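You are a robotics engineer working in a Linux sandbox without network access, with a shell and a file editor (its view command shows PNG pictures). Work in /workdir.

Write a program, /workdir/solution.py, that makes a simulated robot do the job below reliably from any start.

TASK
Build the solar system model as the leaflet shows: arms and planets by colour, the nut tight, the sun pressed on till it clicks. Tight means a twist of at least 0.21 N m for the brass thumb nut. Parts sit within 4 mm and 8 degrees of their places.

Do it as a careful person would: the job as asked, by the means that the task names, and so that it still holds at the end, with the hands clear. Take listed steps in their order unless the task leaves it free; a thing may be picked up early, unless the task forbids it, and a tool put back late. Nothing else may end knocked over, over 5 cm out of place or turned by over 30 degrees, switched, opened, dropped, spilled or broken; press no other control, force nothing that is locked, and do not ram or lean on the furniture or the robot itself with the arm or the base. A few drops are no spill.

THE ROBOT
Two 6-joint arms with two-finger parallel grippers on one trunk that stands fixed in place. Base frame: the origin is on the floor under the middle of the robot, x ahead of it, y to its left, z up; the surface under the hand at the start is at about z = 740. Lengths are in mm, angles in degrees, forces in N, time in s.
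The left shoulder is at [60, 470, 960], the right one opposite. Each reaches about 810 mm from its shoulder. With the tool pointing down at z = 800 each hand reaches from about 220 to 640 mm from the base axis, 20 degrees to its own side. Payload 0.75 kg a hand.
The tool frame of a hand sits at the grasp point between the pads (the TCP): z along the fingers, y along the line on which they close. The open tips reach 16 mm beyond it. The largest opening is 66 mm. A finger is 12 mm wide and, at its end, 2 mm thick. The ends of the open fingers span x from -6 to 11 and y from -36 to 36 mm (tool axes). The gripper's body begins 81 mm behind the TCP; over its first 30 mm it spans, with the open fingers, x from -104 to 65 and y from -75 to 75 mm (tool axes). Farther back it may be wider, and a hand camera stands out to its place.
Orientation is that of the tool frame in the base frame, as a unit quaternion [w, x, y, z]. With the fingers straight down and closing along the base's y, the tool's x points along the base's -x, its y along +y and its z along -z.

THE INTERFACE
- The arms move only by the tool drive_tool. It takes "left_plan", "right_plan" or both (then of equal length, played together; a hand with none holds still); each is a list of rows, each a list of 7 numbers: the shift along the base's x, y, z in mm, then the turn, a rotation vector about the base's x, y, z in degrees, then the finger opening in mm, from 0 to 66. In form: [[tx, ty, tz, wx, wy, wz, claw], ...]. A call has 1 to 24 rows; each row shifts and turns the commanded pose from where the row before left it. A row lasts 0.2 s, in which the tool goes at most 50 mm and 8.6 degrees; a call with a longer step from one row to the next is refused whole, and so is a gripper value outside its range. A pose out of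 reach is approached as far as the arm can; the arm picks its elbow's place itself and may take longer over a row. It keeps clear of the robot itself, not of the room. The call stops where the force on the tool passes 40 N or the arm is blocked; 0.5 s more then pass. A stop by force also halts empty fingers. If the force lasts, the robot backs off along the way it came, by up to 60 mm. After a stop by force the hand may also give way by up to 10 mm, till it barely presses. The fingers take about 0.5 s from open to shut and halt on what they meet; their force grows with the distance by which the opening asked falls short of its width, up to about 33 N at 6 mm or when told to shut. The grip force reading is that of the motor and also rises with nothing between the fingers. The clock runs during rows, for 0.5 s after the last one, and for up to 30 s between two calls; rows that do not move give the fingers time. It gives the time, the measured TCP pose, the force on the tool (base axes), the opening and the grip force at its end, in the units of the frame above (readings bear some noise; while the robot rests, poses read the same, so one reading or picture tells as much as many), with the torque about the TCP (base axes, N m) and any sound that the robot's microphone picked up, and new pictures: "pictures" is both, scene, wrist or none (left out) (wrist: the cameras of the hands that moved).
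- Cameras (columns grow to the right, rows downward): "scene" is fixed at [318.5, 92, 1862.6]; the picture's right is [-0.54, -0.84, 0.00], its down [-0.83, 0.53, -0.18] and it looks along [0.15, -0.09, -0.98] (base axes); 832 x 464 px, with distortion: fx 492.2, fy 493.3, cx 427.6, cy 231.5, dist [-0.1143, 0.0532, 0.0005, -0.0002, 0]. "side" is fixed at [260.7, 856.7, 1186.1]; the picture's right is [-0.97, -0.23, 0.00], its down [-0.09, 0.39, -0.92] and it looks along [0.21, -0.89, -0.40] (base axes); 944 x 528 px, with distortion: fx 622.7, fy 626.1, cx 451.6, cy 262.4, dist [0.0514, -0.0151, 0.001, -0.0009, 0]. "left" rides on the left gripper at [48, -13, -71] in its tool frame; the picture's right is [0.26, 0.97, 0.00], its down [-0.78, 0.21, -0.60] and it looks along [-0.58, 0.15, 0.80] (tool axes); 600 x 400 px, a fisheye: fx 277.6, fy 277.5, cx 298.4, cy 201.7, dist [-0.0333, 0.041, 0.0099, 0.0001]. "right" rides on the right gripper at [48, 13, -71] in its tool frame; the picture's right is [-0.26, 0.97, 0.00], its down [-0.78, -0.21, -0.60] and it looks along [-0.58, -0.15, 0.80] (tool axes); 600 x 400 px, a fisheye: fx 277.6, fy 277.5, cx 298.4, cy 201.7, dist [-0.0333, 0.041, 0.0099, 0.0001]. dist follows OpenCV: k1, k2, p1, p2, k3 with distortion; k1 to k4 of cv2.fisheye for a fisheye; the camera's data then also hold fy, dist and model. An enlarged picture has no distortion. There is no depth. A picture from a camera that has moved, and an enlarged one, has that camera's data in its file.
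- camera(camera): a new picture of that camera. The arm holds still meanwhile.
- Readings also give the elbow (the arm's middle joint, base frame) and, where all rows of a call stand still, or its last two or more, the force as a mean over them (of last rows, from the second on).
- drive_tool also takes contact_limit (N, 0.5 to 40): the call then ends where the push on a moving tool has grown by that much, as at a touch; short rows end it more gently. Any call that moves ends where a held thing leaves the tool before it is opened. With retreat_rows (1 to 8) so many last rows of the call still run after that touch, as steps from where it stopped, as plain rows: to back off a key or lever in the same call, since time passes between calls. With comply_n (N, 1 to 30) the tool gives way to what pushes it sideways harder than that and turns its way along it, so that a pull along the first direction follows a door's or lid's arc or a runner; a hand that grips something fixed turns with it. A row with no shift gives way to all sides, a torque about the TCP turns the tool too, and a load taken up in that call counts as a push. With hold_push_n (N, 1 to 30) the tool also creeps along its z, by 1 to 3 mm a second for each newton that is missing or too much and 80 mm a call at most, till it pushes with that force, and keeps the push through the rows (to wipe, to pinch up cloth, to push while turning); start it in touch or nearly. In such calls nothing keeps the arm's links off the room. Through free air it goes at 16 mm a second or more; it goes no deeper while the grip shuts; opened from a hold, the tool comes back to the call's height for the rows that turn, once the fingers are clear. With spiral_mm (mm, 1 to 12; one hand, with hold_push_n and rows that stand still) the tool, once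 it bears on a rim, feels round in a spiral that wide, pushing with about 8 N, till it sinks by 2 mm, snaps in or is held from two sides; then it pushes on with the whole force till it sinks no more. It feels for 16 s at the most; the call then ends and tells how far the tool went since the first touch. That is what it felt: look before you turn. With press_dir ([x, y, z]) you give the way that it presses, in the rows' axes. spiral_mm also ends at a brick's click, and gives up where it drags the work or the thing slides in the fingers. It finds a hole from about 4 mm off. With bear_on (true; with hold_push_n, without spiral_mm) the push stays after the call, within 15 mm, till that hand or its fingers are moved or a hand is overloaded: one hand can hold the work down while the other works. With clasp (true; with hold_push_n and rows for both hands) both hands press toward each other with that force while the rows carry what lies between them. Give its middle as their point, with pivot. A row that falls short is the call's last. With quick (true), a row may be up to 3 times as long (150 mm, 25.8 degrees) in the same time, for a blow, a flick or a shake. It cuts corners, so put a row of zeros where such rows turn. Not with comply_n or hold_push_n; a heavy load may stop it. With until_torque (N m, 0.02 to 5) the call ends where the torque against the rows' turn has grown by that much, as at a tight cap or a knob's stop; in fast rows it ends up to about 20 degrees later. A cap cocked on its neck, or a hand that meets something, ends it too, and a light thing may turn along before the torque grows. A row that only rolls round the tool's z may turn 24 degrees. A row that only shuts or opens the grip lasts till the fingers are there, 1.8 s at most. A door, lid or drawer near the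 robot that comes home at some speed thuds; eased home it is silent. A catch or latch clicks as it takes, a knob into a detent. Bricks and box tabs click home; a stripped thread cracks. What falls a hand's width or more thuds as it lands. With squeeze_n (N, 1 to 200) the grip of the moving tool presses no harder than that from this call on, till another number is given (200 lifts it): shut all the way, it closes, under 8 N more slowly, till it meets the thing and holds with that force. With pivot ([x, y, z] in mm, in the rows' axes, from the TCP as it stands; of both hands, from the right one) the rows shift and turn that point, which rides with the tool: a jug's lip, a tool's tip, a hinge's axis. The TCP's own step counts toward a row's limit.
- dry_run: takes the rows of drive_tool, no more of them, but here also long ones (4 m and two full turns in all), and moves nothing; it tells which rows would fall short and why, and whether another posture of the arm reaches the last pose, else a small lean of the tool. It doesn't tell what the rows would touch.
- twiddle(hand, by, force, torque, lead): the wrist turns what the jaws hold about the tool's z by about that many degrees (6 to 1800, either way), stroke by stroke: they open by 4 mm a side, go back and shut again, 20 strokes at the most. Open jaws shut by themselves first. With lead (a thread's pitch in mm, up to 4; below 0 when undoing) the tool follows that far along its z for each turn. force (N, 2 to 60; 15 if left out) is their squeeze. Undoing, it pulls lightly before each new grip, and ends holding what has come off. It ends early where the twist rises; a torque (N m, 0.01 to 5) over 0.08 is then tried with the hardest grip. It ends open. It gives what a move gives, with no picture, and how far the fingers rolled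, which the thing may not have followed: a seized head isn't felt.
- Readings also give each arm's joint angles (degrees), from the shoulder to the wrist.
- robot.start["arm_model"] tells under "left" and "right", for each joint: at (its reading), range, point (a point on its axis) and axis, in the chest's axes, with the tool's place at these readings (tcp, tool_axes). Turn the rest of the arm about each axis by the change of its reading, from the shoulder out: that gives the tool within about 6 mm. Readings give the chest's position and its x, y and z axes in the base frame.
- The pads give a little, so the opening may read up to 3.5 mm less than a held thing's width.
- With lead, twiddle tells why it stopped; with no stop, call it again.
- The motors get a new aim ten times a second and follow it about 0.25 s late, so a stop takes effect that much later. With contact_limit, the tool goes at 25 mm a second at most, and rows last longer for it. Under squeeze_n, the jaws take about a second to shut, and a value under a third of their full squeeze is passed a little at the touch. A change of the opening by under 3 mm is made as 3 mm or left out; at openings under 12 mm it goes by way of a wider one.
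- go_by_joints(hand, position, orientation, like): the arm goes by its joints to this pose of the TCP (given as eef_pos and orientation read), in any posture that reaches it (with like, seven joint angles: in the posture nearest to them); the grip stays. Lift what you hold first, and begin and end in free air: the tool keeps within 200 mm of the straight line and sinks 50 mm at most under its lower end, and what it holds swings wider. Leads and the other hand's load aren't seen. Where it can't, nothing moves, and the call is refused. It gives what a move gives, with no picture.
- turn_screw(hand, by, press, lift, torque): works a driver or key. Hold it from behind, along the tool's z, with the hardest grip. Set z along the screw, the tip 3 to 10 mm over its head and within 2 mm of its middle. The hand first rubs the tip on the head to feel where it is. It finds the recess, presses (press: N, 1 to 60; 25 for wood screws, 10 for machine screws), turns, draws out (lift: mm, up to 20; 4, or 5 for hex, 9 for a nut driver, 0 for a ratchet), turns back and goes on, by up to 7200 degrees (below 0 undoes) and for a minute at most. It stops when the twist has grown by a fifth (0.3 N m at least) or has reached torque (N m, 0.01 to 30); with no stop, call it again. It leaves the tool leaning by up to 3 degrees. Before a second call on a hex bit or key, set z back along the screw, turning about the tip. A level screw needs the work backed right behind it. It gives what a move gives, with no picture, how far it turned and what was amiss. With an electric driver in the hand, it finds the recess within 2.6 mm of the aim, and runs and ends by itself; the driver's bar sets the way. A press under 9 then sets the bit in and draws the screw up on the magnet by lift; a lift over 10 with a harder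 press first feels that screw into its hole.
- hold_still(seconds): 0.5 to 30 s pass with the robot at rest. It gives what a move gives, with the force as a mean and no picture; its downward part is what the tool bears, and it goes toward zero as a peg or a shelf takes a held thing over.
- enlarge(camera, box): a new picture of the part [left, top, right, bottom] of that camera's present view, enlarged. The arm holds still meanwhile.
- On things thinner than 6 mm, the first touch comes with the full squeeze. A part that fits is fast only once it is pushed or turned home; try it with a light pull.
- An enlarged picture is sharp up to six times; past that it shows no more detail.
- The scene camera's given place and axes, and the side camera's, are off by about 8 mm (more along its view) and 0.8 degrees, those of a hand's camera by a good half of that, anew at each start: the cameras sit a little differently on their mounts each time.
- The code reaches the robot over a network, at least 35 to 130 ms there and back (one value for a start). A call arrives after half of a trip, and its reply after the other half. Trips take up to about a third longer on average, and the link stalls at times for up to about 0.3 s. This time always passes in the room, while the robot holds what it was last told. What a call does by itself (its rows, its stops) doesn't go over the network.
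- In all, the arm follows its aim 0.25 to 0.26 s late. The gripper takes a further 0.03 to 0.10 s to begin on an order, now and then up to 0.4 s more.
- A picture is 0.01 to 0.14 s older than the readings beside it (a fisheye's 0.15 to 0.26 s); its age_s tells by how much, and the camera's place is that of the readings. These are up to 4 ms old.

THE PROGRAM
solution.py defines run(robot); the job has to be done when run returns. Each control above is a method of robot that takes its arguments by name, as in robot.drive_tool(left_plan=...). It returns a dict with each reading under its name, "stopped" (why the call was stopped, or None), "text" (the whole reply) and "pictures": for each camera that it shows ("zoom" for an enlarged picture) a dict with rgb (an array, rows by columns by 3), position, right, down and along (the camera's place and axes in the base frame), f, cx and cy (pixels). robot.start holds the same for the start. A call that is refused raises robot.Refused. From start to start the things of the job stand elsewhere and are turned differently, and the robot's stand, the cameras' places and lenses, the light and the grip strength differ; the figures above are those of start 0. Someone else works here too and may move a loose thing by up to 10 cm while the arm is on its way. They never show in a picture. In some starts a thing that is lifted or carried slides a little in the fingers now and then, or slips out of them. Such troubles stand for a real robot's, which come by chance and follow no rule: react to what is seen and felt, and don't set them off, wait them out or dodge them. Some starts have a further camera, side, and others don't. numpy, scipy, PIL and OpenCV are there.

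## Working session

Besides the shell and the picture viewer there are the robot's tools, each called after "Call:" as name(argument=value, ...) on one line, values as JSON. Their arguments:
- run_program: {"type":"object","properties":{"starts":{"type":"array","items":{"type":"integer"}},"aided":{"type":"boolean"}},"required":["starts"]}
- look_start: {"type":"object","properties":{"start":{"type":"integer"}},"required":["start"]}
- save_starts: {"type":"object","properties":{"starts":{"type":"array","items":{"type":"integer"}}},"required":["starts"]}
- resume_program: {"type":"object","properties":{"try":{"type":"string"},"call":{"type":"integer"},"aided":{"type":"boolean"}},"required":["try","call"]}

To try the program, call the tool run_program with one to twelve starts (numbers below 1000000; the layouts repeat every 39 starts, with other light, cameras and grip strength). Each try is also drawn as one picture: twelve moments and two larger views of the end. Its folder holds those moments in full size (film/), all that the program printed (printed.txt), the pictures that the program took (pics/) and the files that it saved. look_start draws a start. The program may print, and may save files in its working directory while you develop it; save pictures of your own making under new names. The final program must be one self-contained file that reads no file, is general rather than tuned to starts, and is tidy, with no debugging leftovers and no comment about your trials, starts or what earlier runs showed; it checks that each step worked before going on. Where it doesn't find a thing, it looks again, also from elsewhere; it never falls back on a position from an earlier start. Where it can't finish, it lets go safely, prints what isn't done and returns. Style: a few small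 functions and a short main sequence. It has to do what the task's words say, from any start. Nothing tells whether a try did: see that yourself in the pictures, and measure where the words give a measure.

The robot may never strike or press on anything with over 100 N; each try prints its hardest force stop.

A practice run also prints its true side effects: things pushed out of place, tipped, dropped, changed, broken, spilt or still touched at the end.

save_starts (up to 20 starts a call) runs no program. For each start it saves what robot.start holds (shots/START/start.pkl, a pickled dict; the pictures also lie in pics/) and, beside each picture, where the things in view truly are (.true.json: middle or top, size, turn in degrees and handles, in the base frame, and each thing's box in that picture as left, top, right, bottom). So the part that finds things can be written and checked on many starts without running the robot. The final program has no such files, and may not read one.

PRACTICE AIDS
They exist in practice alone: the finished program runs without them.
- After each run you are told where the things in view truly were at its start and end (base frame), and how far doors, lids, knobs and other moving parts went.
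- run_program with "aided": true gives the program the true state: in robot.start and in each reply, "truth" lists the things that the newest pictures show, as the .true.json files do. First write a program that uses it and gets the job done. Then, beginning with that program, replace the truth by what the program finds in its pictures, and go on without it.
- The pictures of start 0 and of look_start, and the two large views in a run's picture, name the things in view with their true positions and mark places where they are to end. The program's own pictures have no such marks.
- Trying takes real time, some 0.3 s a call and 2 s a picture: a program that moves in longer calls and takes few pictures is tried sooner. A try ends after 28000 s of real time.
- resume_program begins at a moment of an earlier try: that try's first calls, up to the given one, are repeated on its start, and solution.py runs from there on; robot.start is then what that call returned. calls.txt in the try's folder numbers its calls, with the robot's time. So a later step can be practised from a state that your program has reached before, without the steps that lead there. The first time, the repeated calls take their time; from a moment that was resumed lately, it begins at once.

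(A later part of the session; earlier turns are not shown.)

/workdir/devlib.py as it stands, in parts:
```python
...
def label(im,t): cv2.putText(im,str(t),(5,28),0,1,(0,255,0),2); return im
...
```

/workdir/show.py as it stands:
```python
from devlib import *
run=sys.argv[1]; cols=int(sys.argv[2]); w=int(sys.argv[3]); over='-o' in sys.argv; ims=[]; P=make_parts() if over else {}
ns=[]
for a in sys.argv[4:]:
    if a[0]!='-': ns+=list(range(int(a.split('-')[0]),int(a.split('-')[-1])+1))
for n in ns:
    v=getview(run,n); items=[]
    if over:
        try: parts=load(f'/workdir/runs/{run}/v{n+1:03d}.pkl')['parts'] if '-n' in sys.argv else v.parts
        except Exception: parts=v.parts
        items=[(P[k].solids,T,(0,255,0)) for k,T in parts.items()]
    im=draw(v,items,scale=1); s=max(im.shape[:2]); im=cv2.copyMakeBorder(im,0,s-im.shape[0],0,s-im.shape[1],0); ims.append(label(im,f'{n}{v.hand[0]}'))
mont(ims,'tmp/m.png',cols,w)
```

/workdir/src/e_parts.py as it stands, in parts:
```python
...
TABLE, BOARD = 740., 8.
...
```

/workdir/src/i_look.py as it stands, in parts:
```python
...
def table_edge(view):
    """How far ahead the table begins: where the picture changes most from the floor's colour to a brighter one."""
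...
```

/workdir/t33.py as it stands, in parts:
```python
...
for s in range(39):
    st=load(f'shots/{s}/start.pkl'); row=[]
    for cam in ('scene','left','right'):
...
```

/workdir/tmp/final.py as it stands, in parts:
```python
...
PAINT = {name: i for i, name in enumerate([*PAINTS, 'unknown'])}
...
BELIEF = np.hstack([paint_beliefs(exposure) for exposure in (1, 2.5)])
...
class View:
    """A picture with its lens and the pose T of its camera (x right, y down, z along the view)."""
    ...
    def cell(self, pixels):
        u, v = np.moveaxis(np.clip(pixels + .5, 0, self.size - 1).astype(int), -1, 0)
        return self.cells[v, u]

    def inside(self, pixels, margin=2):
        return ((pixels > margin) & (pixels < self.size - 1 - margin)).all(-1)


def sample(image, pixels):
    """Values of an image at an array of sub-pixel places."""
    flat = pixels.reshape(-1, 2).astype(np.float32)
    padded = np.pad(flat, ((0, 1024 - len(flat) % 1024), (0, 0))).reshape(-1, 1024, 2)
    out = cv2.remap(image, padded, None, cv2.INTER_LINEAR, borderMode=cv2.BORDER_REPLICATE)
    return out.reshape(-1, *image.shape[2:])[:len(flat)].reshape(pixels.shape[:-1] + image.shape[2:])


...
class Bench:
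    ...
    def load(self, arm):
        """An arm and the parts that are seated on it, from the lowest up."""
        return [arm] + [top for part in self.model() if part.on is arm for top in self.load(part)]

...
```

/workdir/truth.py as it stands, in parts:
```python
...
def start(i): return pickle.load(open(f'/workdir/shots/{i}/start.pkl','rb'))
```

View /workdir/tmp/m.png

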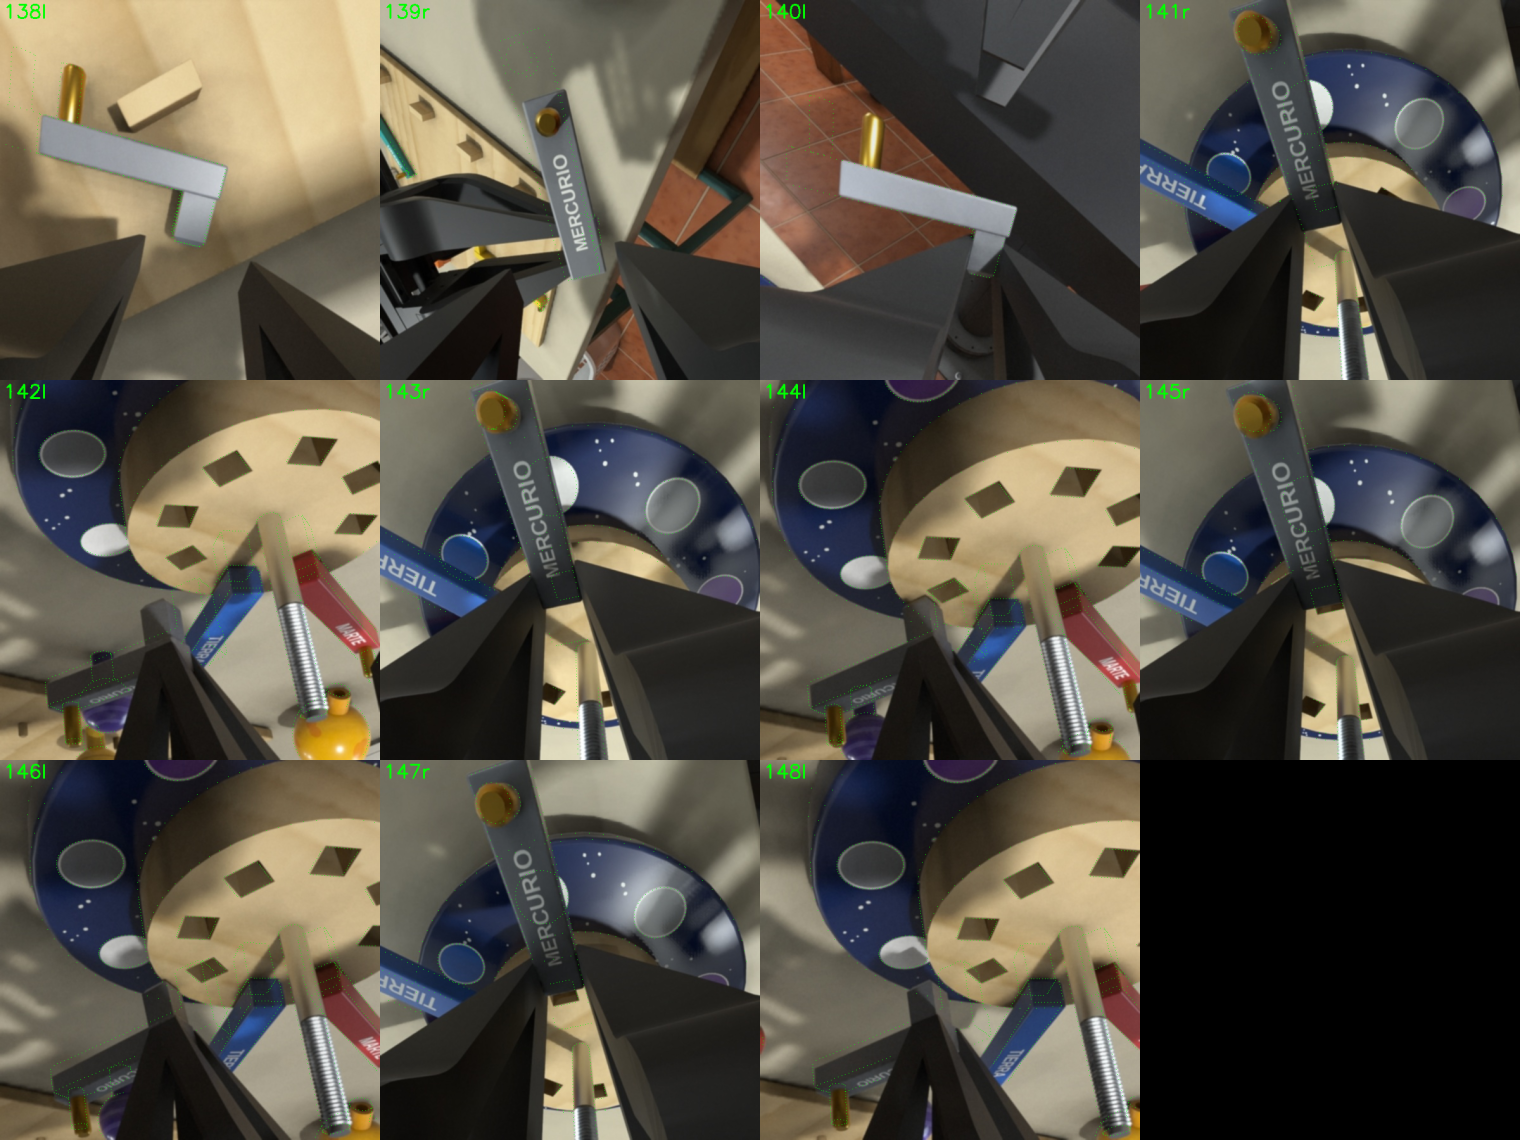

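```bash
cd /workdir && grep -n "scene\|picked out\|edge" runs/041_start80/log.txt | head -32 | cut -c1-130; cat src/d_find.py
```

```text
1:[24 c9 t8] pic 0 scene
51:[284 c82 t188] pic 25 scene
53:[296 c82 t188] picked out uranus 0.74 0.74 [ 498.  -472.1  768.5] 3
54:[296 c82 t188] picked out earth arm 0.73 0.73 [400.4 197.3 752.6] 99
55:[296 c82 t188] picked out neptune 0.71 0.71 [ 484.8 -257.4  764.5] 20
56:[297 c82 t188] picked out neptune arm 0.64 0.64 [413.4 158.2 762.9] 97
57:[297 c82 t188] picked out saturn arm 0.64 0.64 [446.2 278.7 750.9] 73
58:[297 c82 t188] picked out clamp disc 0.63 0.63 [ 638.2 -511.   742. ] 1
59:[297 c82 t188] picked out mars 0.59 0.59 [ 372.5 -222.5  763.3] 3
60:[297 c82 t188] picked out ring 0.59 0.59 [ 560.7 -511.8  749.8] 2
61:[297 c82 t188] picked out earth 0.58 0.58 [ 589.5 -433.1  798.9] 0
62:[297 c82 t188] picked out nut 0.56 0.56 [ 401.3 -503.9  761.8] 4
63:[297 c82 t188] picked out saturn 0.48 0.48 [ 534.4 -334.7  774.1] 16
64:[297 c82 t188] picked out venus 0.46 0.46 [ 463.9 -386.9  775.5] 28
65:[297 c82 t188] picked out jupiter 0.45 0.45 [ 404.3 -431.9  764.1] 39
66:[297 c82 t188] picked out mercury arm 0.36 0.36 [524.5 339.  753.9] 88
67:[297 c82 t188] picked out mars arm 0.30 0.30 [586.2 180.8 761.2] 2
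68:[297 c82 t188] picked out jupiter arm 0.28 0.28 [592.4 340.9 752.1] 160
69:[297 c82 t188] picked out mercury 0.25 0.25 [ 640.4 -373.5  767.7] 15
70:[297 c82 t188] picked out venus arm 0.09 0.23 [528.7 333.5 757.2] 89
71:[297 c82 t188] picked out uranus arm 0.03 0.04 [ 502.1 -407.8  789.8] 17
72:[297 c82 t188] picked out sun 0.02 0.03 [ 385.3 -492.8  777.2] 52
99:[465 c129 t301] pic 42 scene
100:[467 c129 t301] picked out sun 0.02 0.03 [ 409.1 -511.8  779.3] 23
105:[502 c145 t320] pic 45 scene
106:[503 c145 t320] picked out sun 0.68 0.68 [ 684.7 -246.   765.9] 54
126:[593 c176 t381] pic 56 scene
127:[594 c176 t381] picked out uranus arm 0.44 0.44 [696.  198.1 769.4] 32
193:[915 c261 t597] pic 90 scene
194:[916 c261 t597] picked out venus arm 0.03 0.23 [528.7 333.4 757.4] 88
587:[3110 c877 t1779] pic 223 scene
588:[3111 c877 t1779] picked out venus arm 0.58 0.58 [694.2 313.8 755.7] 92


# ---------------------------------------------------------------- finding a part anywhere in a picture
Match = namedtuple('Match', 'T score plain', defaults=[True])  # a pose, how well it fits, and whether a ball's stem shows plainly
WAYS = unit([(np.sqrt(1 - z * z) * np.cos(2.4 * i), np.sqrt(1 - z * z) * np.sin(2.4 * i), z) for i, z in enumerate(np.linspace(-1, 1, 2500))])


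def cloud(solids, low, high, n):
    """n random points whose distance from the surface of the solids lies between low (inside) and high (outside)."""
    points = np.vstack([at(s.T, RANDOM.uniform(-1, 1, (int(12 * n * s.half.max() ** .5), 3)) * (s.half + max(high, 0)))
                        for s in solids])
    depth = np.min([s.distance(points) for s in solids], 0)
    return RANDOM.permutation(points[(depth > low) & (depth < high)])[:n]


def glance(views, part, guesses):
    """A quick score for each of many poses: the part's paints inside it, none around it, and resting on the table."""
    points = np.einsum('nij,kj->nki', guesses[:, :3, :3], np.vstack([part.core, part.halo])) + guesses[:, None, :3, 3]
    paints = np.r_[part.core_paints, [PAINT[part.colour]] * len(part.halo)]
    weights = np.r_[np.full(len(part.core), 1 / len(part.core)), np.full(len(part.halo), -.5 / len(part.halo))]
    score = 0.
    for view in views:
        uv = view.pixels(points)
        score = score + (BELIEF[paints, view.cell(uv)] * view.inside(uv)) @ weights / len(views)
    lowest = points[:, :len(part.core), 2].min(1) - TABLE
    return score - .01 * np.maximum(-lowest - 2, 0) - .001 * np.maximum(lowest - 14, 0)


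def spots(view, part, where, count):
    """Places on the table's level under each patch of the part's colour that is of a likely size."""
    count, label, stats, middles = cv2.connectedComponentsWithStats((BELIEF[PAINT[part.colour]][view.cells] > .5).view(np.uint8))
    places = view.on_level(middles, TABLE + 20)
    area = stats[:, 4] * (np.linalg.norm(places - view.T[:3, 3], axis=1) / view.f[0]) ** 2 / part.area
    likely = np.abs(np.log(area + 1e-9)) + 9 * ~where(places)
    return [RANDOM.choice(np.argwhere(label == i)[:, ::-1], 600) for i in np.argsort(likely)[:count] if i and likely[i] < 2.3]


def seeds(view, part, pixels):
    """Random resting poses of the part that each cover one of the pixels: on the table or a board, or less often higher up."""
    n = len(pixels)
    R = Rotation.from_rotvec(RANDOM.uniform(0, 2 * np.pi, (n, 1)) * Z).as_matrix() @ RANDOM.choice(part.rests, n)
    core = np.einsum('nij,kj->nki', R, part.core[part.core_paints == PAINT[part.colour]])
    point = core[np.arange(n), RANDOM.integers(0, core.shape[1], n)]
    height = TABLE + RANDOM.uniform(1, RANDOM.choice([13, 13, 28, 55], n)) + point[:, 2] - core[..., 2].min(1)
    return poses(view.on_level(pixels, height[:, None]) - point, R)


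def distinct(part, guesses, scores, count, apart=15):
    """The best-scoring poses that differ from one another."""
    marks = np.einsum('nij,kj->nki', guesses[:, :3, :3], part.marks) + guesses[:, None, :3, 3]
    chosen, scores = [], scores.copy()
    while len(chosen) < count and scores.max() > -1:
        chosen.append(scores.argmax())
        scores[np.linalg.norm(marks - marks[chosen[-1]], axis=2).max(1) < apart] = -1
    return guesses[chosen]


def climb(views, part, guesses):
    """Each pose improved by random steps of falling size; returns the poses and their scores."""
    n, tries = len(guesses), 30
    for size in (1, 1, .7, .7, .5, .5, .35, .25):
        step = RANDOM.normal(0, size, (n, tries, 6)) * (RANDOM.random((n, tries, 6)) < .5) * (np.arange(tries) > 0)[:, None]
        turns = Rotation.from_rotvec((step[..., 3:] * part.wobble).reshape(-1, 3), degrees=True).as_matrix()
        trial = np.repeat(guesses @ pose(part.middle), tries, 0)
        trial[:, :3, 3] += 4 * step[..., :3].reshape(-1, 3)
        trial[:, :3, :3] = trial[:, :3, :3] @ turns
        trial = trial @ pose(-part.middle)
        scores = glance(views, part, trial).reshape(n, tries)
        guesses = trial.reshape(n, tries, 4, 4)[np.arange(n), scores.argmax(1)]
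    return guesses, scores.max(1)


def overlap(views, part, T, hiders=()):
    """How well the part's paints in the views cover its drawing at pose T and no more, from 0 to 1."""
    both, either = 0., 1e-6
    for view in views:
        uv = view.pixels(at(T, part.halo))
        low, high = uv.min(0), uv.max(0)
        low, high = low - .15 * (high - low).max(), high + .15 * (high - low).max()
        grid = np.stack(np.meshgrid(*np.linspace(low, high, 60).T), -1).reshape(-1, 2)
        grid = grid[view.inside(grid)]
        if len(grid):
            world = placed(part.solids, T) + list(hiders) + view.hiders
            first, _, normals = cast(world, view.T[:3, 3], view.rays(grid))
            paints, cells = paints_seen(world, first, normals), view.cell(grid)
            own = (first < len(part.solids)) & (paints != UNKNOWN)
            both += BELIEF[paints[own], cells[own]].sum()
            either += own.sum() + (BELIEF[PAINT[part.colour], cells[first < 0]] ** 2).sum()
    return both / either


def about_middle(part, T, mm, degrees):
    """Covariance of a pose that may be off by so much at the part's middle, and turned about it."""
    J = np.eye(6)
    J[:3, 3:] = np.radians(np.cross(np.eye(3), T[:3, :3] @ part.middle))
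    return J @ spread(mm, degrees) @ J.T


def reaches(views, T, mm):
    """How many pixels far to look for edges in each round of a fit that may begin so many mm off."""
    first = np.clip(max(mm * v.f[0] / norm(v.T[:3, 3] - T[:3, 3]) for v in views), 4, 24)
    return np.geomspace(first, 3, 3 + int(first / 6)).round()


def refine(views, part, T, prior, hiders=(), reach=2.):
    """The part's outline fitted to the views from within reach (mm)."""
    T, _, share, views = fit(views, part.solids, T, prior, hiders, reaches(views, T, reach))
    return Match(T, share * overlap(views, part, T, hiders))


def edge_field(view, blur):
    """A view's edges as vectors at twice the angle of their normals, each as long as the edge is plain."""
    across, down = (cv2.Sobel(np.log(view.rgb + 25), -1, i, 1 - i) for i in (1, 0))
    xx, xy, yy = (across * across).sum(2), (across * down).sum(2), (down * down).sum(2)
    return cv2.GaussianBlur(np.dstack([xx - yy, 2 * xy]) / (xx + yy + .025)[..., None], (0, 0), blur)


def stem_signs(view, part, centre, ways, hiders):
    """For each way in which a ball's stem may point, how well a view shows it there: edges along its sides and round its end,
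    its colour where it stands out from the ball, and its dark bore."""
    radius, stem, eye = part.solids[0].half[0], part.solids[1].half[0], view.T[:3, 3]
    ends, scale = centre - part.foot[2] * ways, view.f[0] / norm(centre - eye)
    side, open_end = unit(np.cross(ways, eye - ends)), (ways * unit(eye - ends)).sum(1) > .3
    t = np.radians(np.arange(0, 360, 30))[:, None, None]
    out = np.cos(t) * np.cross(side, ways) + np.sin(t) * side
    axis = np.array([ends - back * ways for back in (1.5, 4.5, 7.5, 10.5)])

    def seen(points):
        rays, far = unit(points - eye), np.linalg.norm(points - eye, axis=-1)
        depth = cast([part.solids[0].moved(pose(centre)), *hiders, *view.hiders], eye, rays.reshape(-1, 3))[1]
        uv = view.pixels(points)
        return uv, (depth.reshape(far.shape) > far - 1.5) & view.inside(uv), np.linalg.norm(np.cross(rays, centre - eye), axis=-1) - radius

    points = np.vstack([ends + stem * out, axis + stem * side, axis - stem * side])
    uv, shows, off_ball = seen(points)
    d = (view.pixels(points + np.vstack([np.cross(ways, out), [ways] * 8])) - uv) / scale
    field = sample(edge_field(view, .55 * scale), uv)
    edges = (field[..., 0] * (d[..., 1] ** 2 - d[..., 0] ** 2) - 2 * field[..., 1] * d[..., 0] * d[..., 1]) - .05
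    signs = (edges * shows * (np.abs(off_ball) > 1.2)).sum(0)
    uv, shows, off_ball = seen(np.vstack([axis + stem / 2 * side, axis - stem / 2 * side]))
    colour = (1.5 * np.sqrt(BELIEF[PAINT[part.colour], view.cell(uv)]) - 1) * (.3 if PAINT[part.colour] in PALE else 1)
    signs += (colour * shows * (off_ball > 1)).sum(0)
    uv, shows, _ = seen(np.vstack([[ends], ends + .75 * stem * out[::3]]))
    light = np.log(sample(view.rgb, uv).sum(-1) + 30)
    return signs + 6 * np.clip(light[1:].min(0) - light[0] - .15, -.5, .5) * (open_end & shows.all(0))


def aim_stem(views, part, match, hiders, expected=None):
    """A ball's match, turned so that its stem points the way that the views show; the pose expected gets the benefit of a doubt."""
    if not part.stemmed:
        return match
    T = match.T
    shifted = fit(views, part.solids, T, spread(.01, .01), hiders, (3,))[3]
    signs = sum(stem_signs(view, part, T[:3, 3], WAYS, hiders) for view in shifted)
    odds = signs - 2 * np.maximum(TABLE - T[2, 3] + part.foot[2] * WAYS[:, 2], 0)
    if expected is not None:
        odds += 4 * np.exp(-(angle(WAYS, -expected[:3, 2]) / 18) ** 2)
    best = odds.argmax()
    lead = min(signs[best], odds[best] - odds[angle(WAYS, WAYS[best]) > 25].max())
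    if lead <= 2 and expected is not None:
        best = (odds - 99 * (angle(WAYS, -expected[:3, 2]) > 25)).argmax()
    off = angle(WAYS[best], -T[:3, 2])
    note('stem', part.name, signs[best], lead, off)
    if off > 5:
        T = nudge(T, np.r_[0, 0, 0, off * unit(np.cross(WAYS[best], T[:3, 2]))])
        match = refine(views, part, T, about_middle(part, T, 1, 4), hiders, 1.)
    return match._replace(plain=lead > 2)


def variants(views, part, T, hiders):
    """The likeliest poses that leave the part's main solid where it is, told by its lesser solids."""
    guesses = T @ pose(part.middle) @ part.spins @ pose(-part.middle)
    lesser = part.solids[0].distance(part.core) > 1
    points = (np.einsum('nij,kj->nki', guesses[:, :3, :3], part.core[lesser]) + guesses[:, None, :3, 3]).reshape(-1, 3)
    paints, scores = np.tile(part.core_paints[lesser], len(guesses)), -.3 * np.maximum(TABLE - 3 - points[:, 2], 0)
    for view in views:
        eye, uv = view.T[:3, 3], view.pixels(points)
        first, depth, _ = cast(placed(part.solids[:1], T) + list(hiders) + view.hiders, eye, unit(points - eye))
        shows = (depth > np.linalg.norm(points - eye, axis=1)) & ((first != 0) | (paints != PAINT[part.colour]))
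        scores += (BELIEF[paints, view.cell(uv)] - .35) * shows * view.inside(uv)
    scores = scores.reshape(len(guesses), -1).sum(1) / (20 * len(views)) + .03 * guesses[:, 2, 2]
    return distinct(part, guesses, np.maximum(scores, -.99), 3)


def best_fits(views, part, guesses, hiders, count=2):
    """The best pose of the part near each of so many of the likeliest guesses, with its score; the best comes first."""
    guesses, scores = climb(views, part, distinct(part, guesses, glance(views, part, guesses), 5 * count, 25))
    found = []
    for T in distinct(part, guesses, scores, count, 25):
        T = fit(views, part.solids[:1], T, about_middle(part, T, 4, 12), hiders, reaches(views, T, 3.))[0]
        found.append(max((refine(views, part, T, about_middle(part, T, 3, 15), hiders) for T in variants(views, part, T, hiders)),
                         key=lambda match: match.score))
    return sorted(found, key=lambda match: -match.score)


def find(views, part, where, hiders=(), count=2):
    """The likeliest poses of a part in the views among the places allowed."""
    guesses = [seeds(view, part, pixels) for view in views for pixels in spots(view, part, where, count + 3)]
    return best_fits(views, part, np.vstack(guesses), hiders, count) if guesses else []


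def track(views, part, T, prior, hiders=()):
    """The pose of a part that is thought to be at T, but may have slid or turned by much more than the prior says."""
    near = refine(views, part, T, prior, hiders, 3.)
    guesses = np.array([nudge(T, step) for step in RANDOM.multivariate_normal(np.zeros(6), 25 * prior, 800)])
    far = best_fits(views, part, guesses, hiders)[0]
    return far if far.score > 1.2 * near.score + .02 else near
```

```bash
cd /workdir && ./py show.py 041_start80 1 1280 25 -n; cp tmp/m.png tmp/m1.png; cp runs/041_start80/pics/$(ls runs/041_start80/pics | grep scene.png | sed -n 2p) tmp/m2.png; ls runs/041_start80/pics | head -5; python3 -c "
import pickle,glob
for f in sorted(glob.glob('/workdir/runs/04[01]_*/state_survey.pkl')):
    d=pickle.load(open(f,'rb')); print(f[14:26],d['edge'],end='; ')
"
```

```text
000_left.json
000_left.png
000_right.json
000_right.png
000_scene.json
040_start36/ 256.0; 040_start39/ 285.0; 040_start40/ 278.0; 040_start41/ 329.0; 040_start42/ 267.0; 040_start46/ 273.0; 040_start51/ 279.0; 040_start55/ 275.0; 040_start59/ 278.0; 040_start9/s 215.0; 041_start43/ 284.0; 041_start44/ 280.0; 041_start45/ 277.0; 041_start47/ 215.0; 041_start49/ 274.0; 041_start50/ 274.0; 041_start52/ 224.0; 041_start75/ 273.0; 041_start80/ 214.0; 041_start81/ 280.0; 041_start85/ 275.0; 
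```

View /workdir/tmp/m1.png

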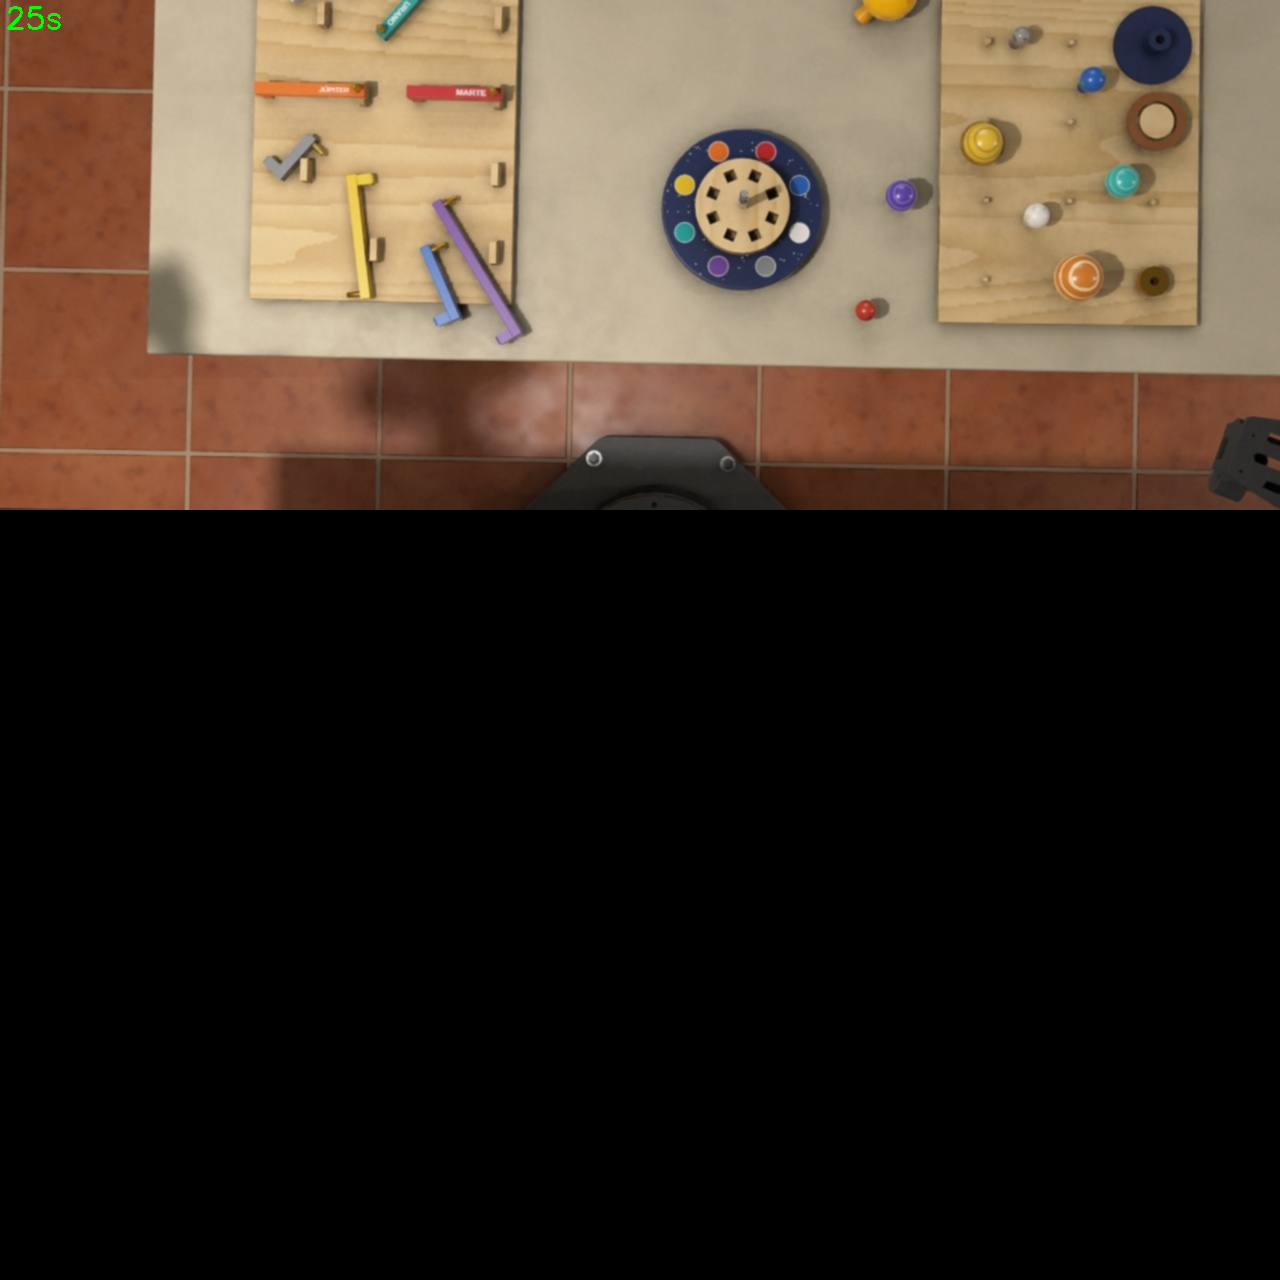

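```bash
cd /workdir && ls shots | wc -l; ls runs/041_start80/pics | sed -n 1,20p | tr '\n' ' '; cat runs/041_start80/pics/000_scene.json | head -c 600; sed -n 1,60p src/b_vision.py
```

```text
39
000_left.json 000_left.png 000_right.json 000_right.png 000_scene.json 000_scene.png 000_side.json 000_side.png 004_scene.json 004_scene.png 005_zoom.json 005_zoom.png 006_zoom.json 006_zoom.png 007_zoom.json 007_zoom.png 008_zoom.json 008_zoom.png 009_zoom.json 009_zoom.png {"position": [306.5, -88.7, 1890.3], "right": [-0.005, -1.0, 0.0], "down": [-0.9849, 0.0049, -0.1731], "along": [0.1731, -0.0009, -0.9849], "f": 446.9, "cx": 427.6, "cy": 231.5, "fy": 447.9, "dist": [-0.1143, 0.0532, 0.0005, -0.0002, 0], "model": "radial", "age_s": 0.083}

# ---------------------------------------------------------------- pictures
class View:
    """A picture with its lens and the pose T of its camera (x right, y down, z along the view)."""

    def __init__(self, picture, cast=np.zeros(2)):
        self.rgb = cv2.GaussianBlur(picture['rgb'].astype(np.float32), (0, 0), .9)
        self.cast = white_balance(self.rgb, cast)
        self.cells = belief_columns(self.rgb, self.cast)
        self.size = np.array(self.rgb.shape[1::-1])
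        self.f = np.array([picture['f'], picture.get('fy', picture['f'])])
        self.c = np.array([picture['cx'], picture['cy']])
        self.lens, self.k = picture.get('model'), picture.get('dist')
        self.T = self.told = pose(picture['position'], axes(picture['along'], picture['right']))
        self.hiders, self.slack = [], .7

    def shifted(self, pixels):
        view = copy.copy(self)
        view.c = self.c + pixels
        return view

    def behind(self, solids):
        view = copy.copy(self)
        view.hiders = self.hiders + solids
        return view

    def pixels(self, points):
        p = at(inv(self.T), points)
        xy = p[..., :2] / np.maximum(p[..., 2:], 1.)
        r = np.maximum(np.linalg.norm(xy, axis=-1, keepdims=True), 1e-9)
        return xy * self._bend(r) / r * self.f + self.c

    def rays(self, pixels):
        xy = (np.asarray(pixels, float) - self.c) / self.f
        r = np.maximum(np.linalg.norm(xy, axis=-1, keepdims=True), 1e-9)
        table = np.tan(np.linspace(0, 1.45, 400))
        xy = xy / r * (np.interp(r, self._bend(table), table) if self.lens else r)
        return unit(np.concatenate([xy, np.ones_like(r)], -1)) @ self.T[:3, :3].T

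    def _bend(self, r):
        if self.lens == 'fisheye':
            t = np.arctan(r)
            return t * (1 + sum(k * t ** (2 * i + 2) for i, k in enumerate(self.k)))
        if self.lens:
            s = np.minimum(r, 1.2) ** 2
            return r * (1 + self.k[0] * s + self.k[1] * s * s)
        return r

    def on_level(self, pixels, z):
        d = self.rays(pixels)
        return self.T[:3, 3] + d * (z - self.T[2, 3]) / np.minimum(d[..., 2:], -1e-3)

    def cell(self, pixels):
        u, v = np.moveaxis(np.clip(pixels + .5, 0, self.size - 1).astype(int), -1, 0)
        return self.cells[v, u]

    def inside(self, pixels, margin=2):
        return ((pixels > margin) & (pixels < self.size - 1 - margin)).all(-1)
```

```bash
cd /workdir && cat > tmp/t3.py <<'EOF'
from devlib import *
import json
def edge2(view):
    x, y = np.meshgrid(np.arange(170., 420), np.arange(-450., 450, 15))
    pixels = view.pixels(np.stack([x, y, 0 * x + TABLE], -1))
    floor, table = (BELIEF[PAINT[paint], view.cell(pixels)] * view.inside(pixels) for paint in ('floor', 'table'))
    return x[0, (floor - table).sum(0).cumsum().argmax()]
def rd(f):
    d=json.load(open(f[:-4]+'.json')); d['rgb']=cv2.imread(f)[...,::-1]; return View(d)
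for r in sorted(glob.glob('runs/04[01]_*')):
    fs=sorted(glob.glob(r+'/pics/*_scene.png'))[1:]
    vs=[rd(f) for f in fs[:2]+fs[-2:]]
    d=load(r+'/state_located.pkl')
    print(r[5:],[int(table_edge(v)) for v in vs],[int(edge2(v)) for v in vs],[int(b[0,3]) for b in d['boards']])
out=[]
for s in range(39):
    st=load(f'shots/{s}/start.pkl'); v=View(st['pictures']['scene']); out.append((int(table_edge(v)),int(edge2(v))))
print(out)
EOF
./py tmp/t3.py
```

```text
040_start36 [256, 256, 256, 256] [255, 255, 256, 255] [452, 472]
040_start39 [285, 285, 285, 285] [277, 277, 277, 277] [463, 498]
040_start40 [278, 278, 278, 278] [278, 278, 278, 278] [491, 483]
040_start41 [329, 329, 329, 329] [330, 330, 330, 330] [552, 546]
040_start42 [267, 267, 266, 267] [267, 267, 268, 268] [485, 476]
040_start46 [273, 273, 273, 273] [273, 273, 273, 273] [478, 485]
040_start51 [279, 279, 279, 279] [278, 278, 278, 278] [496, 476]
040_start55 [276, 275, 276, 275] [275, 275, 275, 275] [478, 487]
040_start59 [278, 278, 278, 278] [277, 277, 277, 277] [484, 490]
040_start9 [216, 215, 215, 216] [218, 218, 218, 218] [421, 438]
041_start43 [284, 284, 284, 284] [285, 285, 285, 285] [496, 489]
041_start44 [280, 280, 279, 280] [281, 281, 281, 281] [488, 493]
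041_start45 [277, 277, 278, 278] [277, 277, 277, 277] [491, 491]
041_start47 [216, 215, 216, 216] [215, 215, 215, 215] [429, 430]
041_start49 [274, 274, 274, 274] [273, 273, 274, 274] [487, 481]
041_start50 [274, 274, 271, 274] [273, 273, 273, 273] [497, 483]
041_start52 [222, 224, 222, 223] [223, 223, 223, 223] [432, 439]
041_start75 [273, 273, 273, 273] [273, 273, 273, 273] [471, 488]
041_start80 [214, 214, 214, 314] [318, 318, 318, 318] [522, 513]
041_start81 [280, 280, 280, 280] [281, 281, 281, 281] [502, 490]
041_start85 [273, 275, 272, 273] [273, 273, 273, 273] [452, 489]
[(285, 286), (291, 290), (316, 315), (270, 266), (277, 276), (274, 273), (273, 271), (272, 273), (242, 241), (230, 218), (264, 265), (282, 283), (259, 257), (234, 235), (251, 244), (256, 254), (283, 283), (280, 280), (241, 241), (280, 281), (274, 274), (220, 220), (272, 272), (284, 284), (228, 226), (228, 228), (281, 278), (228, 228), (222, 222), (271, 272), (268, 267), (215, 214), (257, 257), (215, 324), (232, 170), (232, 170), (256, 255), (227, 227), (221, 221)]
```

```bash
cd /workdir && cat > tmp/t4.py <<'EOF'
from devlib import *
ims=[]
for s in (33,34,35,9):
    st=load(f'shots/{s}/start.pkl'); v=View(st['pictures']['scene'])
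    y, x = np.meshgrid(np.arange(450., -450, -2), np.arange(420., 120,-2))
    px=v.pixels(np.stack([x, y, 0 * x + TABLE], -1))
    rgb=sample(v.rgb,px)[...,::-1]; b=[255*BELIEF[PAINT[p], v.cell(px)] for p in ('table','wood','floor')]
    ims.append(np.hstack([rgb,np.dstack(b)]))
cv2.imwrite('tmp/m.png',cv2.resize(np.vstack(ims).astype(np.uint8),None,fx=1.4,fy=1.4))
EOF
./py tmp/t4.py
```

```text
(no output)
```

View /workdir/tmp/m.png

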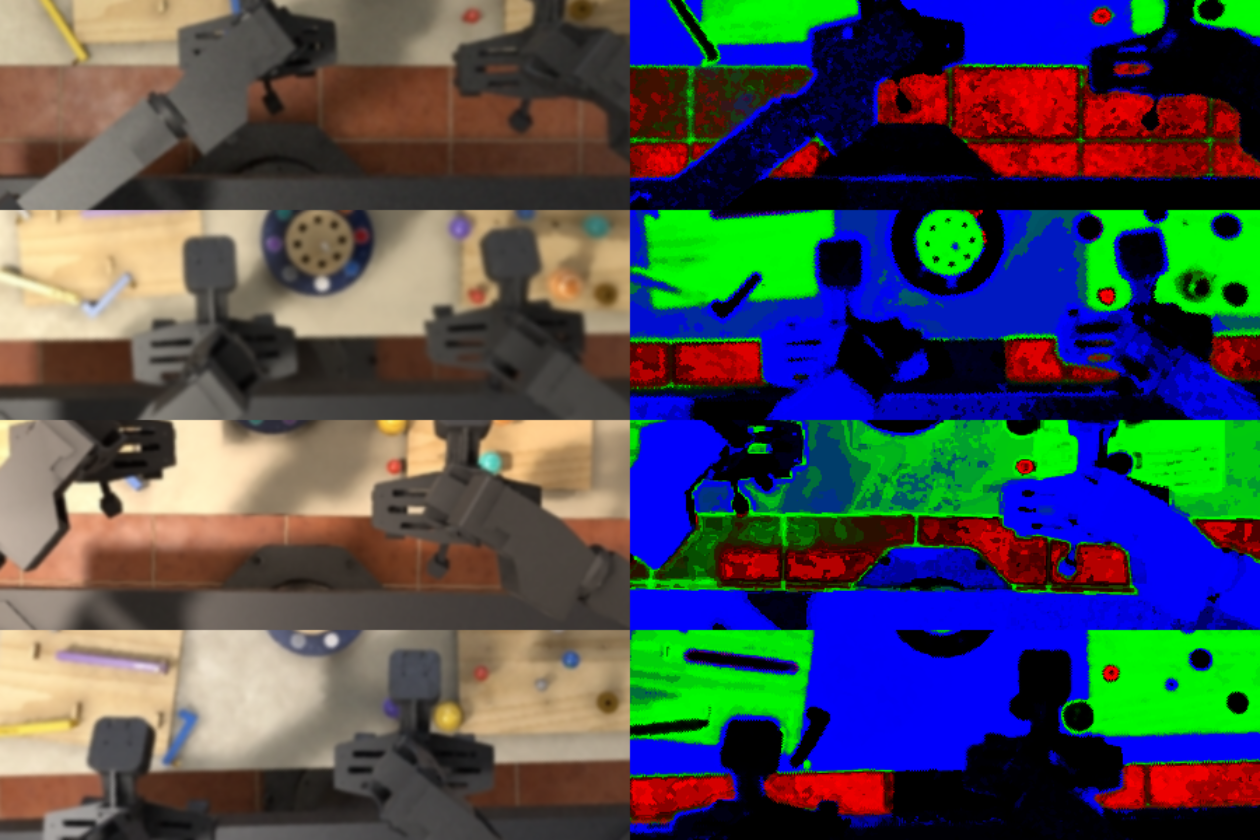

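```bash
cd /workdir && cat src/b_colour.py && cat > tmp/t4.py <<'EOF'
from devlib import *
def edge2(view):
    x, y = np.meshgrid(np.arange(170., 420), np.arange(-450., 450, 15))
    floor = BELIEF[PAINT['floor'], view.cell(view.pixels(np.stack([x, y, 0 * x + TABLE], -1)))].sum(0)
    return x[0, (floor - floor.max() / 4).cumsum().argmax()]
ims=[];out=[]
for s in range(39):
    st=load(f'shots/{s}/start.pkl'); v=View(st['pictures']['scene']); e=edge2(v); out.append((s,int(table_edge(v)),int(e)))
    y, x = np.meshgrid(np.arange(640., -640, -2), e+np.arange(470., -40,-2))
    px=v.pixels(np.stack([x, y, 0 * x + TABLE], -1))
    w=View(dict(rgb=sample(st['pictures']['scene']['rgb'],px),position=Z,along=-Z,right=-Y,f=1,cx=0,cy=0))
    b=[255*BELIEF[PAINT[p], w.cells] for p in ('table','wood','floor')]
    ims.append(label(cv2.resize(np.dstack(b).astype(np.uint8),None,fx=.45,fy=.45,interpolation=cv2.INTER_AREA),s))
ims.append(ims[0]*0)
cv2.imwrite('tmp/m.png',np.vstack([np.hstack(ims[i:i+5]) for i in range(0,40,5)]))
print(out)
EOF
./py tmp/t4.py
```

```text
# ---------------------------------------------------------------- colours
# Each paint: its colour in good light, how much it may gleam, and how common it is in a picture.
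PAINTS = {
    'table': ((196, 183, 160), .02, 8), 'wood': ((216, 180, 122), .02, 8), 'black': ((34, 33, 33), .02, 2),
    'floor': ((150, 75, 48), .03, 1), 'navy': ((34, 44, 92), .06, 1), 'brass': ((160, 118, 22), .03, 1),
    'brown': ((140, 82, 46), .02, 1), 'sun': ((236, 168, 20), .03, 1), 'grey': ((120, 120, 126), .15, 1),
    'white': ((222, 218, 216), .08, 1), 'blue': ((32, 82, 172), .15, 1), 'red': ((190, 34, 40), .15, 1),
    'orange': ((226, 114, 46), .15, 1), 'yellow': ((212, 180, 48), .15, 1), 'teal': ((36, 160, 154), .15, 1),
    'purple': ((112, 60, 170), .15, 1), 'hole': ((44, 34, 20), .0, .2), 'stone': ((134, 131, 128), .1, .3),
    'rust': ((178, 54, 38), .1, .5), 'amber': ((208, 126, 50), .05, .5), 'gold': ((200, 164, 44), .08, .5)}
PAINT = {name: i for i, name in enumerate([*PAINTS, 'unknown'])}
UNKNOWN = PAINT['unknown']
PALE = [PAINT[name] for name in ('grey', 'white', 'stone')]
BINS = np.array([72, 72, 14])
RANDOM = np.random.default_rng(0)


def tint(rgb):
    """Red and blue against green, and the brightness, all as logarithms."""
    logs = np.log(rgb + 6.)
    return np.stack([logs[..., 0] - logs[..., 1], logs[..., 2] - logs[..., 1], logs.max(-1)], -1)


def colour_cell(rgb):
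    t = tint(rgb)
    place = np.concatenate([.5 + np.arcsinh(t[..., :2] / .3) / 6, (t[..., 2:] - 2.8) / 2.8], -1)
    return np.clip(place * BINS, 0, BINS - 1).astype(np.int32) @ np.array([BINS[1] * BINS[2], BINS[2], 1], np.int32)


def paint_beliefs(exposure, n=100000):
    """For each paint and each cell of the colour space: the belief that a pixel shows that paint, where it is looked for."""
    odds = []
    for colour, gleam, _ in PAINTS.values():
        shade = exposure * np.exp(RANDOM.triangular(-2.6, -.1, .7, (n, 1)))
        white = shade * RANDOM.exponential(1, (n, 1)) * RANDOM.choice([.006, gleam, 4 * gleam], (n, 1), p=[.67, .25, .08])
        light = shade * (np.array(colour) / 255 * RANDOM.normal(1, .022, (n, 3))) ** 2.2 + white
        rgb = np.clip(255 * light ** (1 / 2.2) + RANDOM.normal(0, 1.5, (n, 3)), 0, 255)
        counts = np.bincount(colour_cell(rgb), minlength=BINS.prod()).reshape(BINS) / n
        odds.append((.9 * gaussian_filter(counts, .6) + .1 * gaussian_filter(counts, (2.5, 2.5, 1))).ravel())
    odds, weight = np.array(odds), np.array([[paint[2]] for paint in PAINTS.values()])
    beliefs = 6 * odds / ((odds * weight).sum(0) + (6 - weight) * odds + 1e-5)
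    return np.vstack([beliefs, 0 * beliefs[0]]).astype(np.float32)


BELIEF = np.hstack([paint_beliefs(exposure) for exposure in (1, 2.5)])


def belief_columns(rgb, cast):
    """For each pixel of a picture, its column of BELIEF; the second half of the columns is for overexposed pictures."""
    glaring = np.percentile(rgb[::4, ::4, 1], 85) > 240
    return colour_cell(np.where(rgb > 250, rgb, rgb * np.exp(-np.insert(cast, 1, 0)).astype(np.float32))) + np.int32(glaring * BINS.prod())


def white_balance(rgb, cast):
    """The colour cast of a picture, told from the table in it; the cast given is kept where little of the table shows."""
    t = tint(rgb[::4, ::4].reshape(-1, 3))
    t = t[(t[:, 2] > 4.5) & (t[:, 2] < 5.5), :2] - tint(np.array(PAINTS['table'][0]))[:2]
    found = cast
    for width in (.06, .04, .03):
        near = np.exp(-.5 * ((t - found) ** 2).sum(1) / width ** 2)
        found = (near @ t + 300 * cast) / (near.sum() + 300)
    return found
[(0, 285, 286), (1, 291, 291), (2, 316, 315), (3, 270, 267), (4, 277, 276), (5, 274, 273), (6, 273, 271), (7, 272, 273), (8, 242, 242), (9, 230, 227), (10, 264, 266), (11, 282, 282), (12, 259, 258), (13, 234, 235), (14, 251, 251), (15, 256, 255), (16, 283, 282), (17, 280, 278), (18, 241, 241), (19, 280, 286), (20, 274, 274), (21, 220, 221), (22, 272, 272), (23, 284, 283), (24, 228, 227), (25, 228, 228), (26, 281, 280), (27, 228, 227), (28, 222, 223), (29, 271, 271), (30, 268, 266), (31, 215, 216), (32, 257, 256), (33, 215, 323), (34, 232, 233), (35, 232, 279), (36, 256, 256), (37, 227, 226), (38, 221, 222)]
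```

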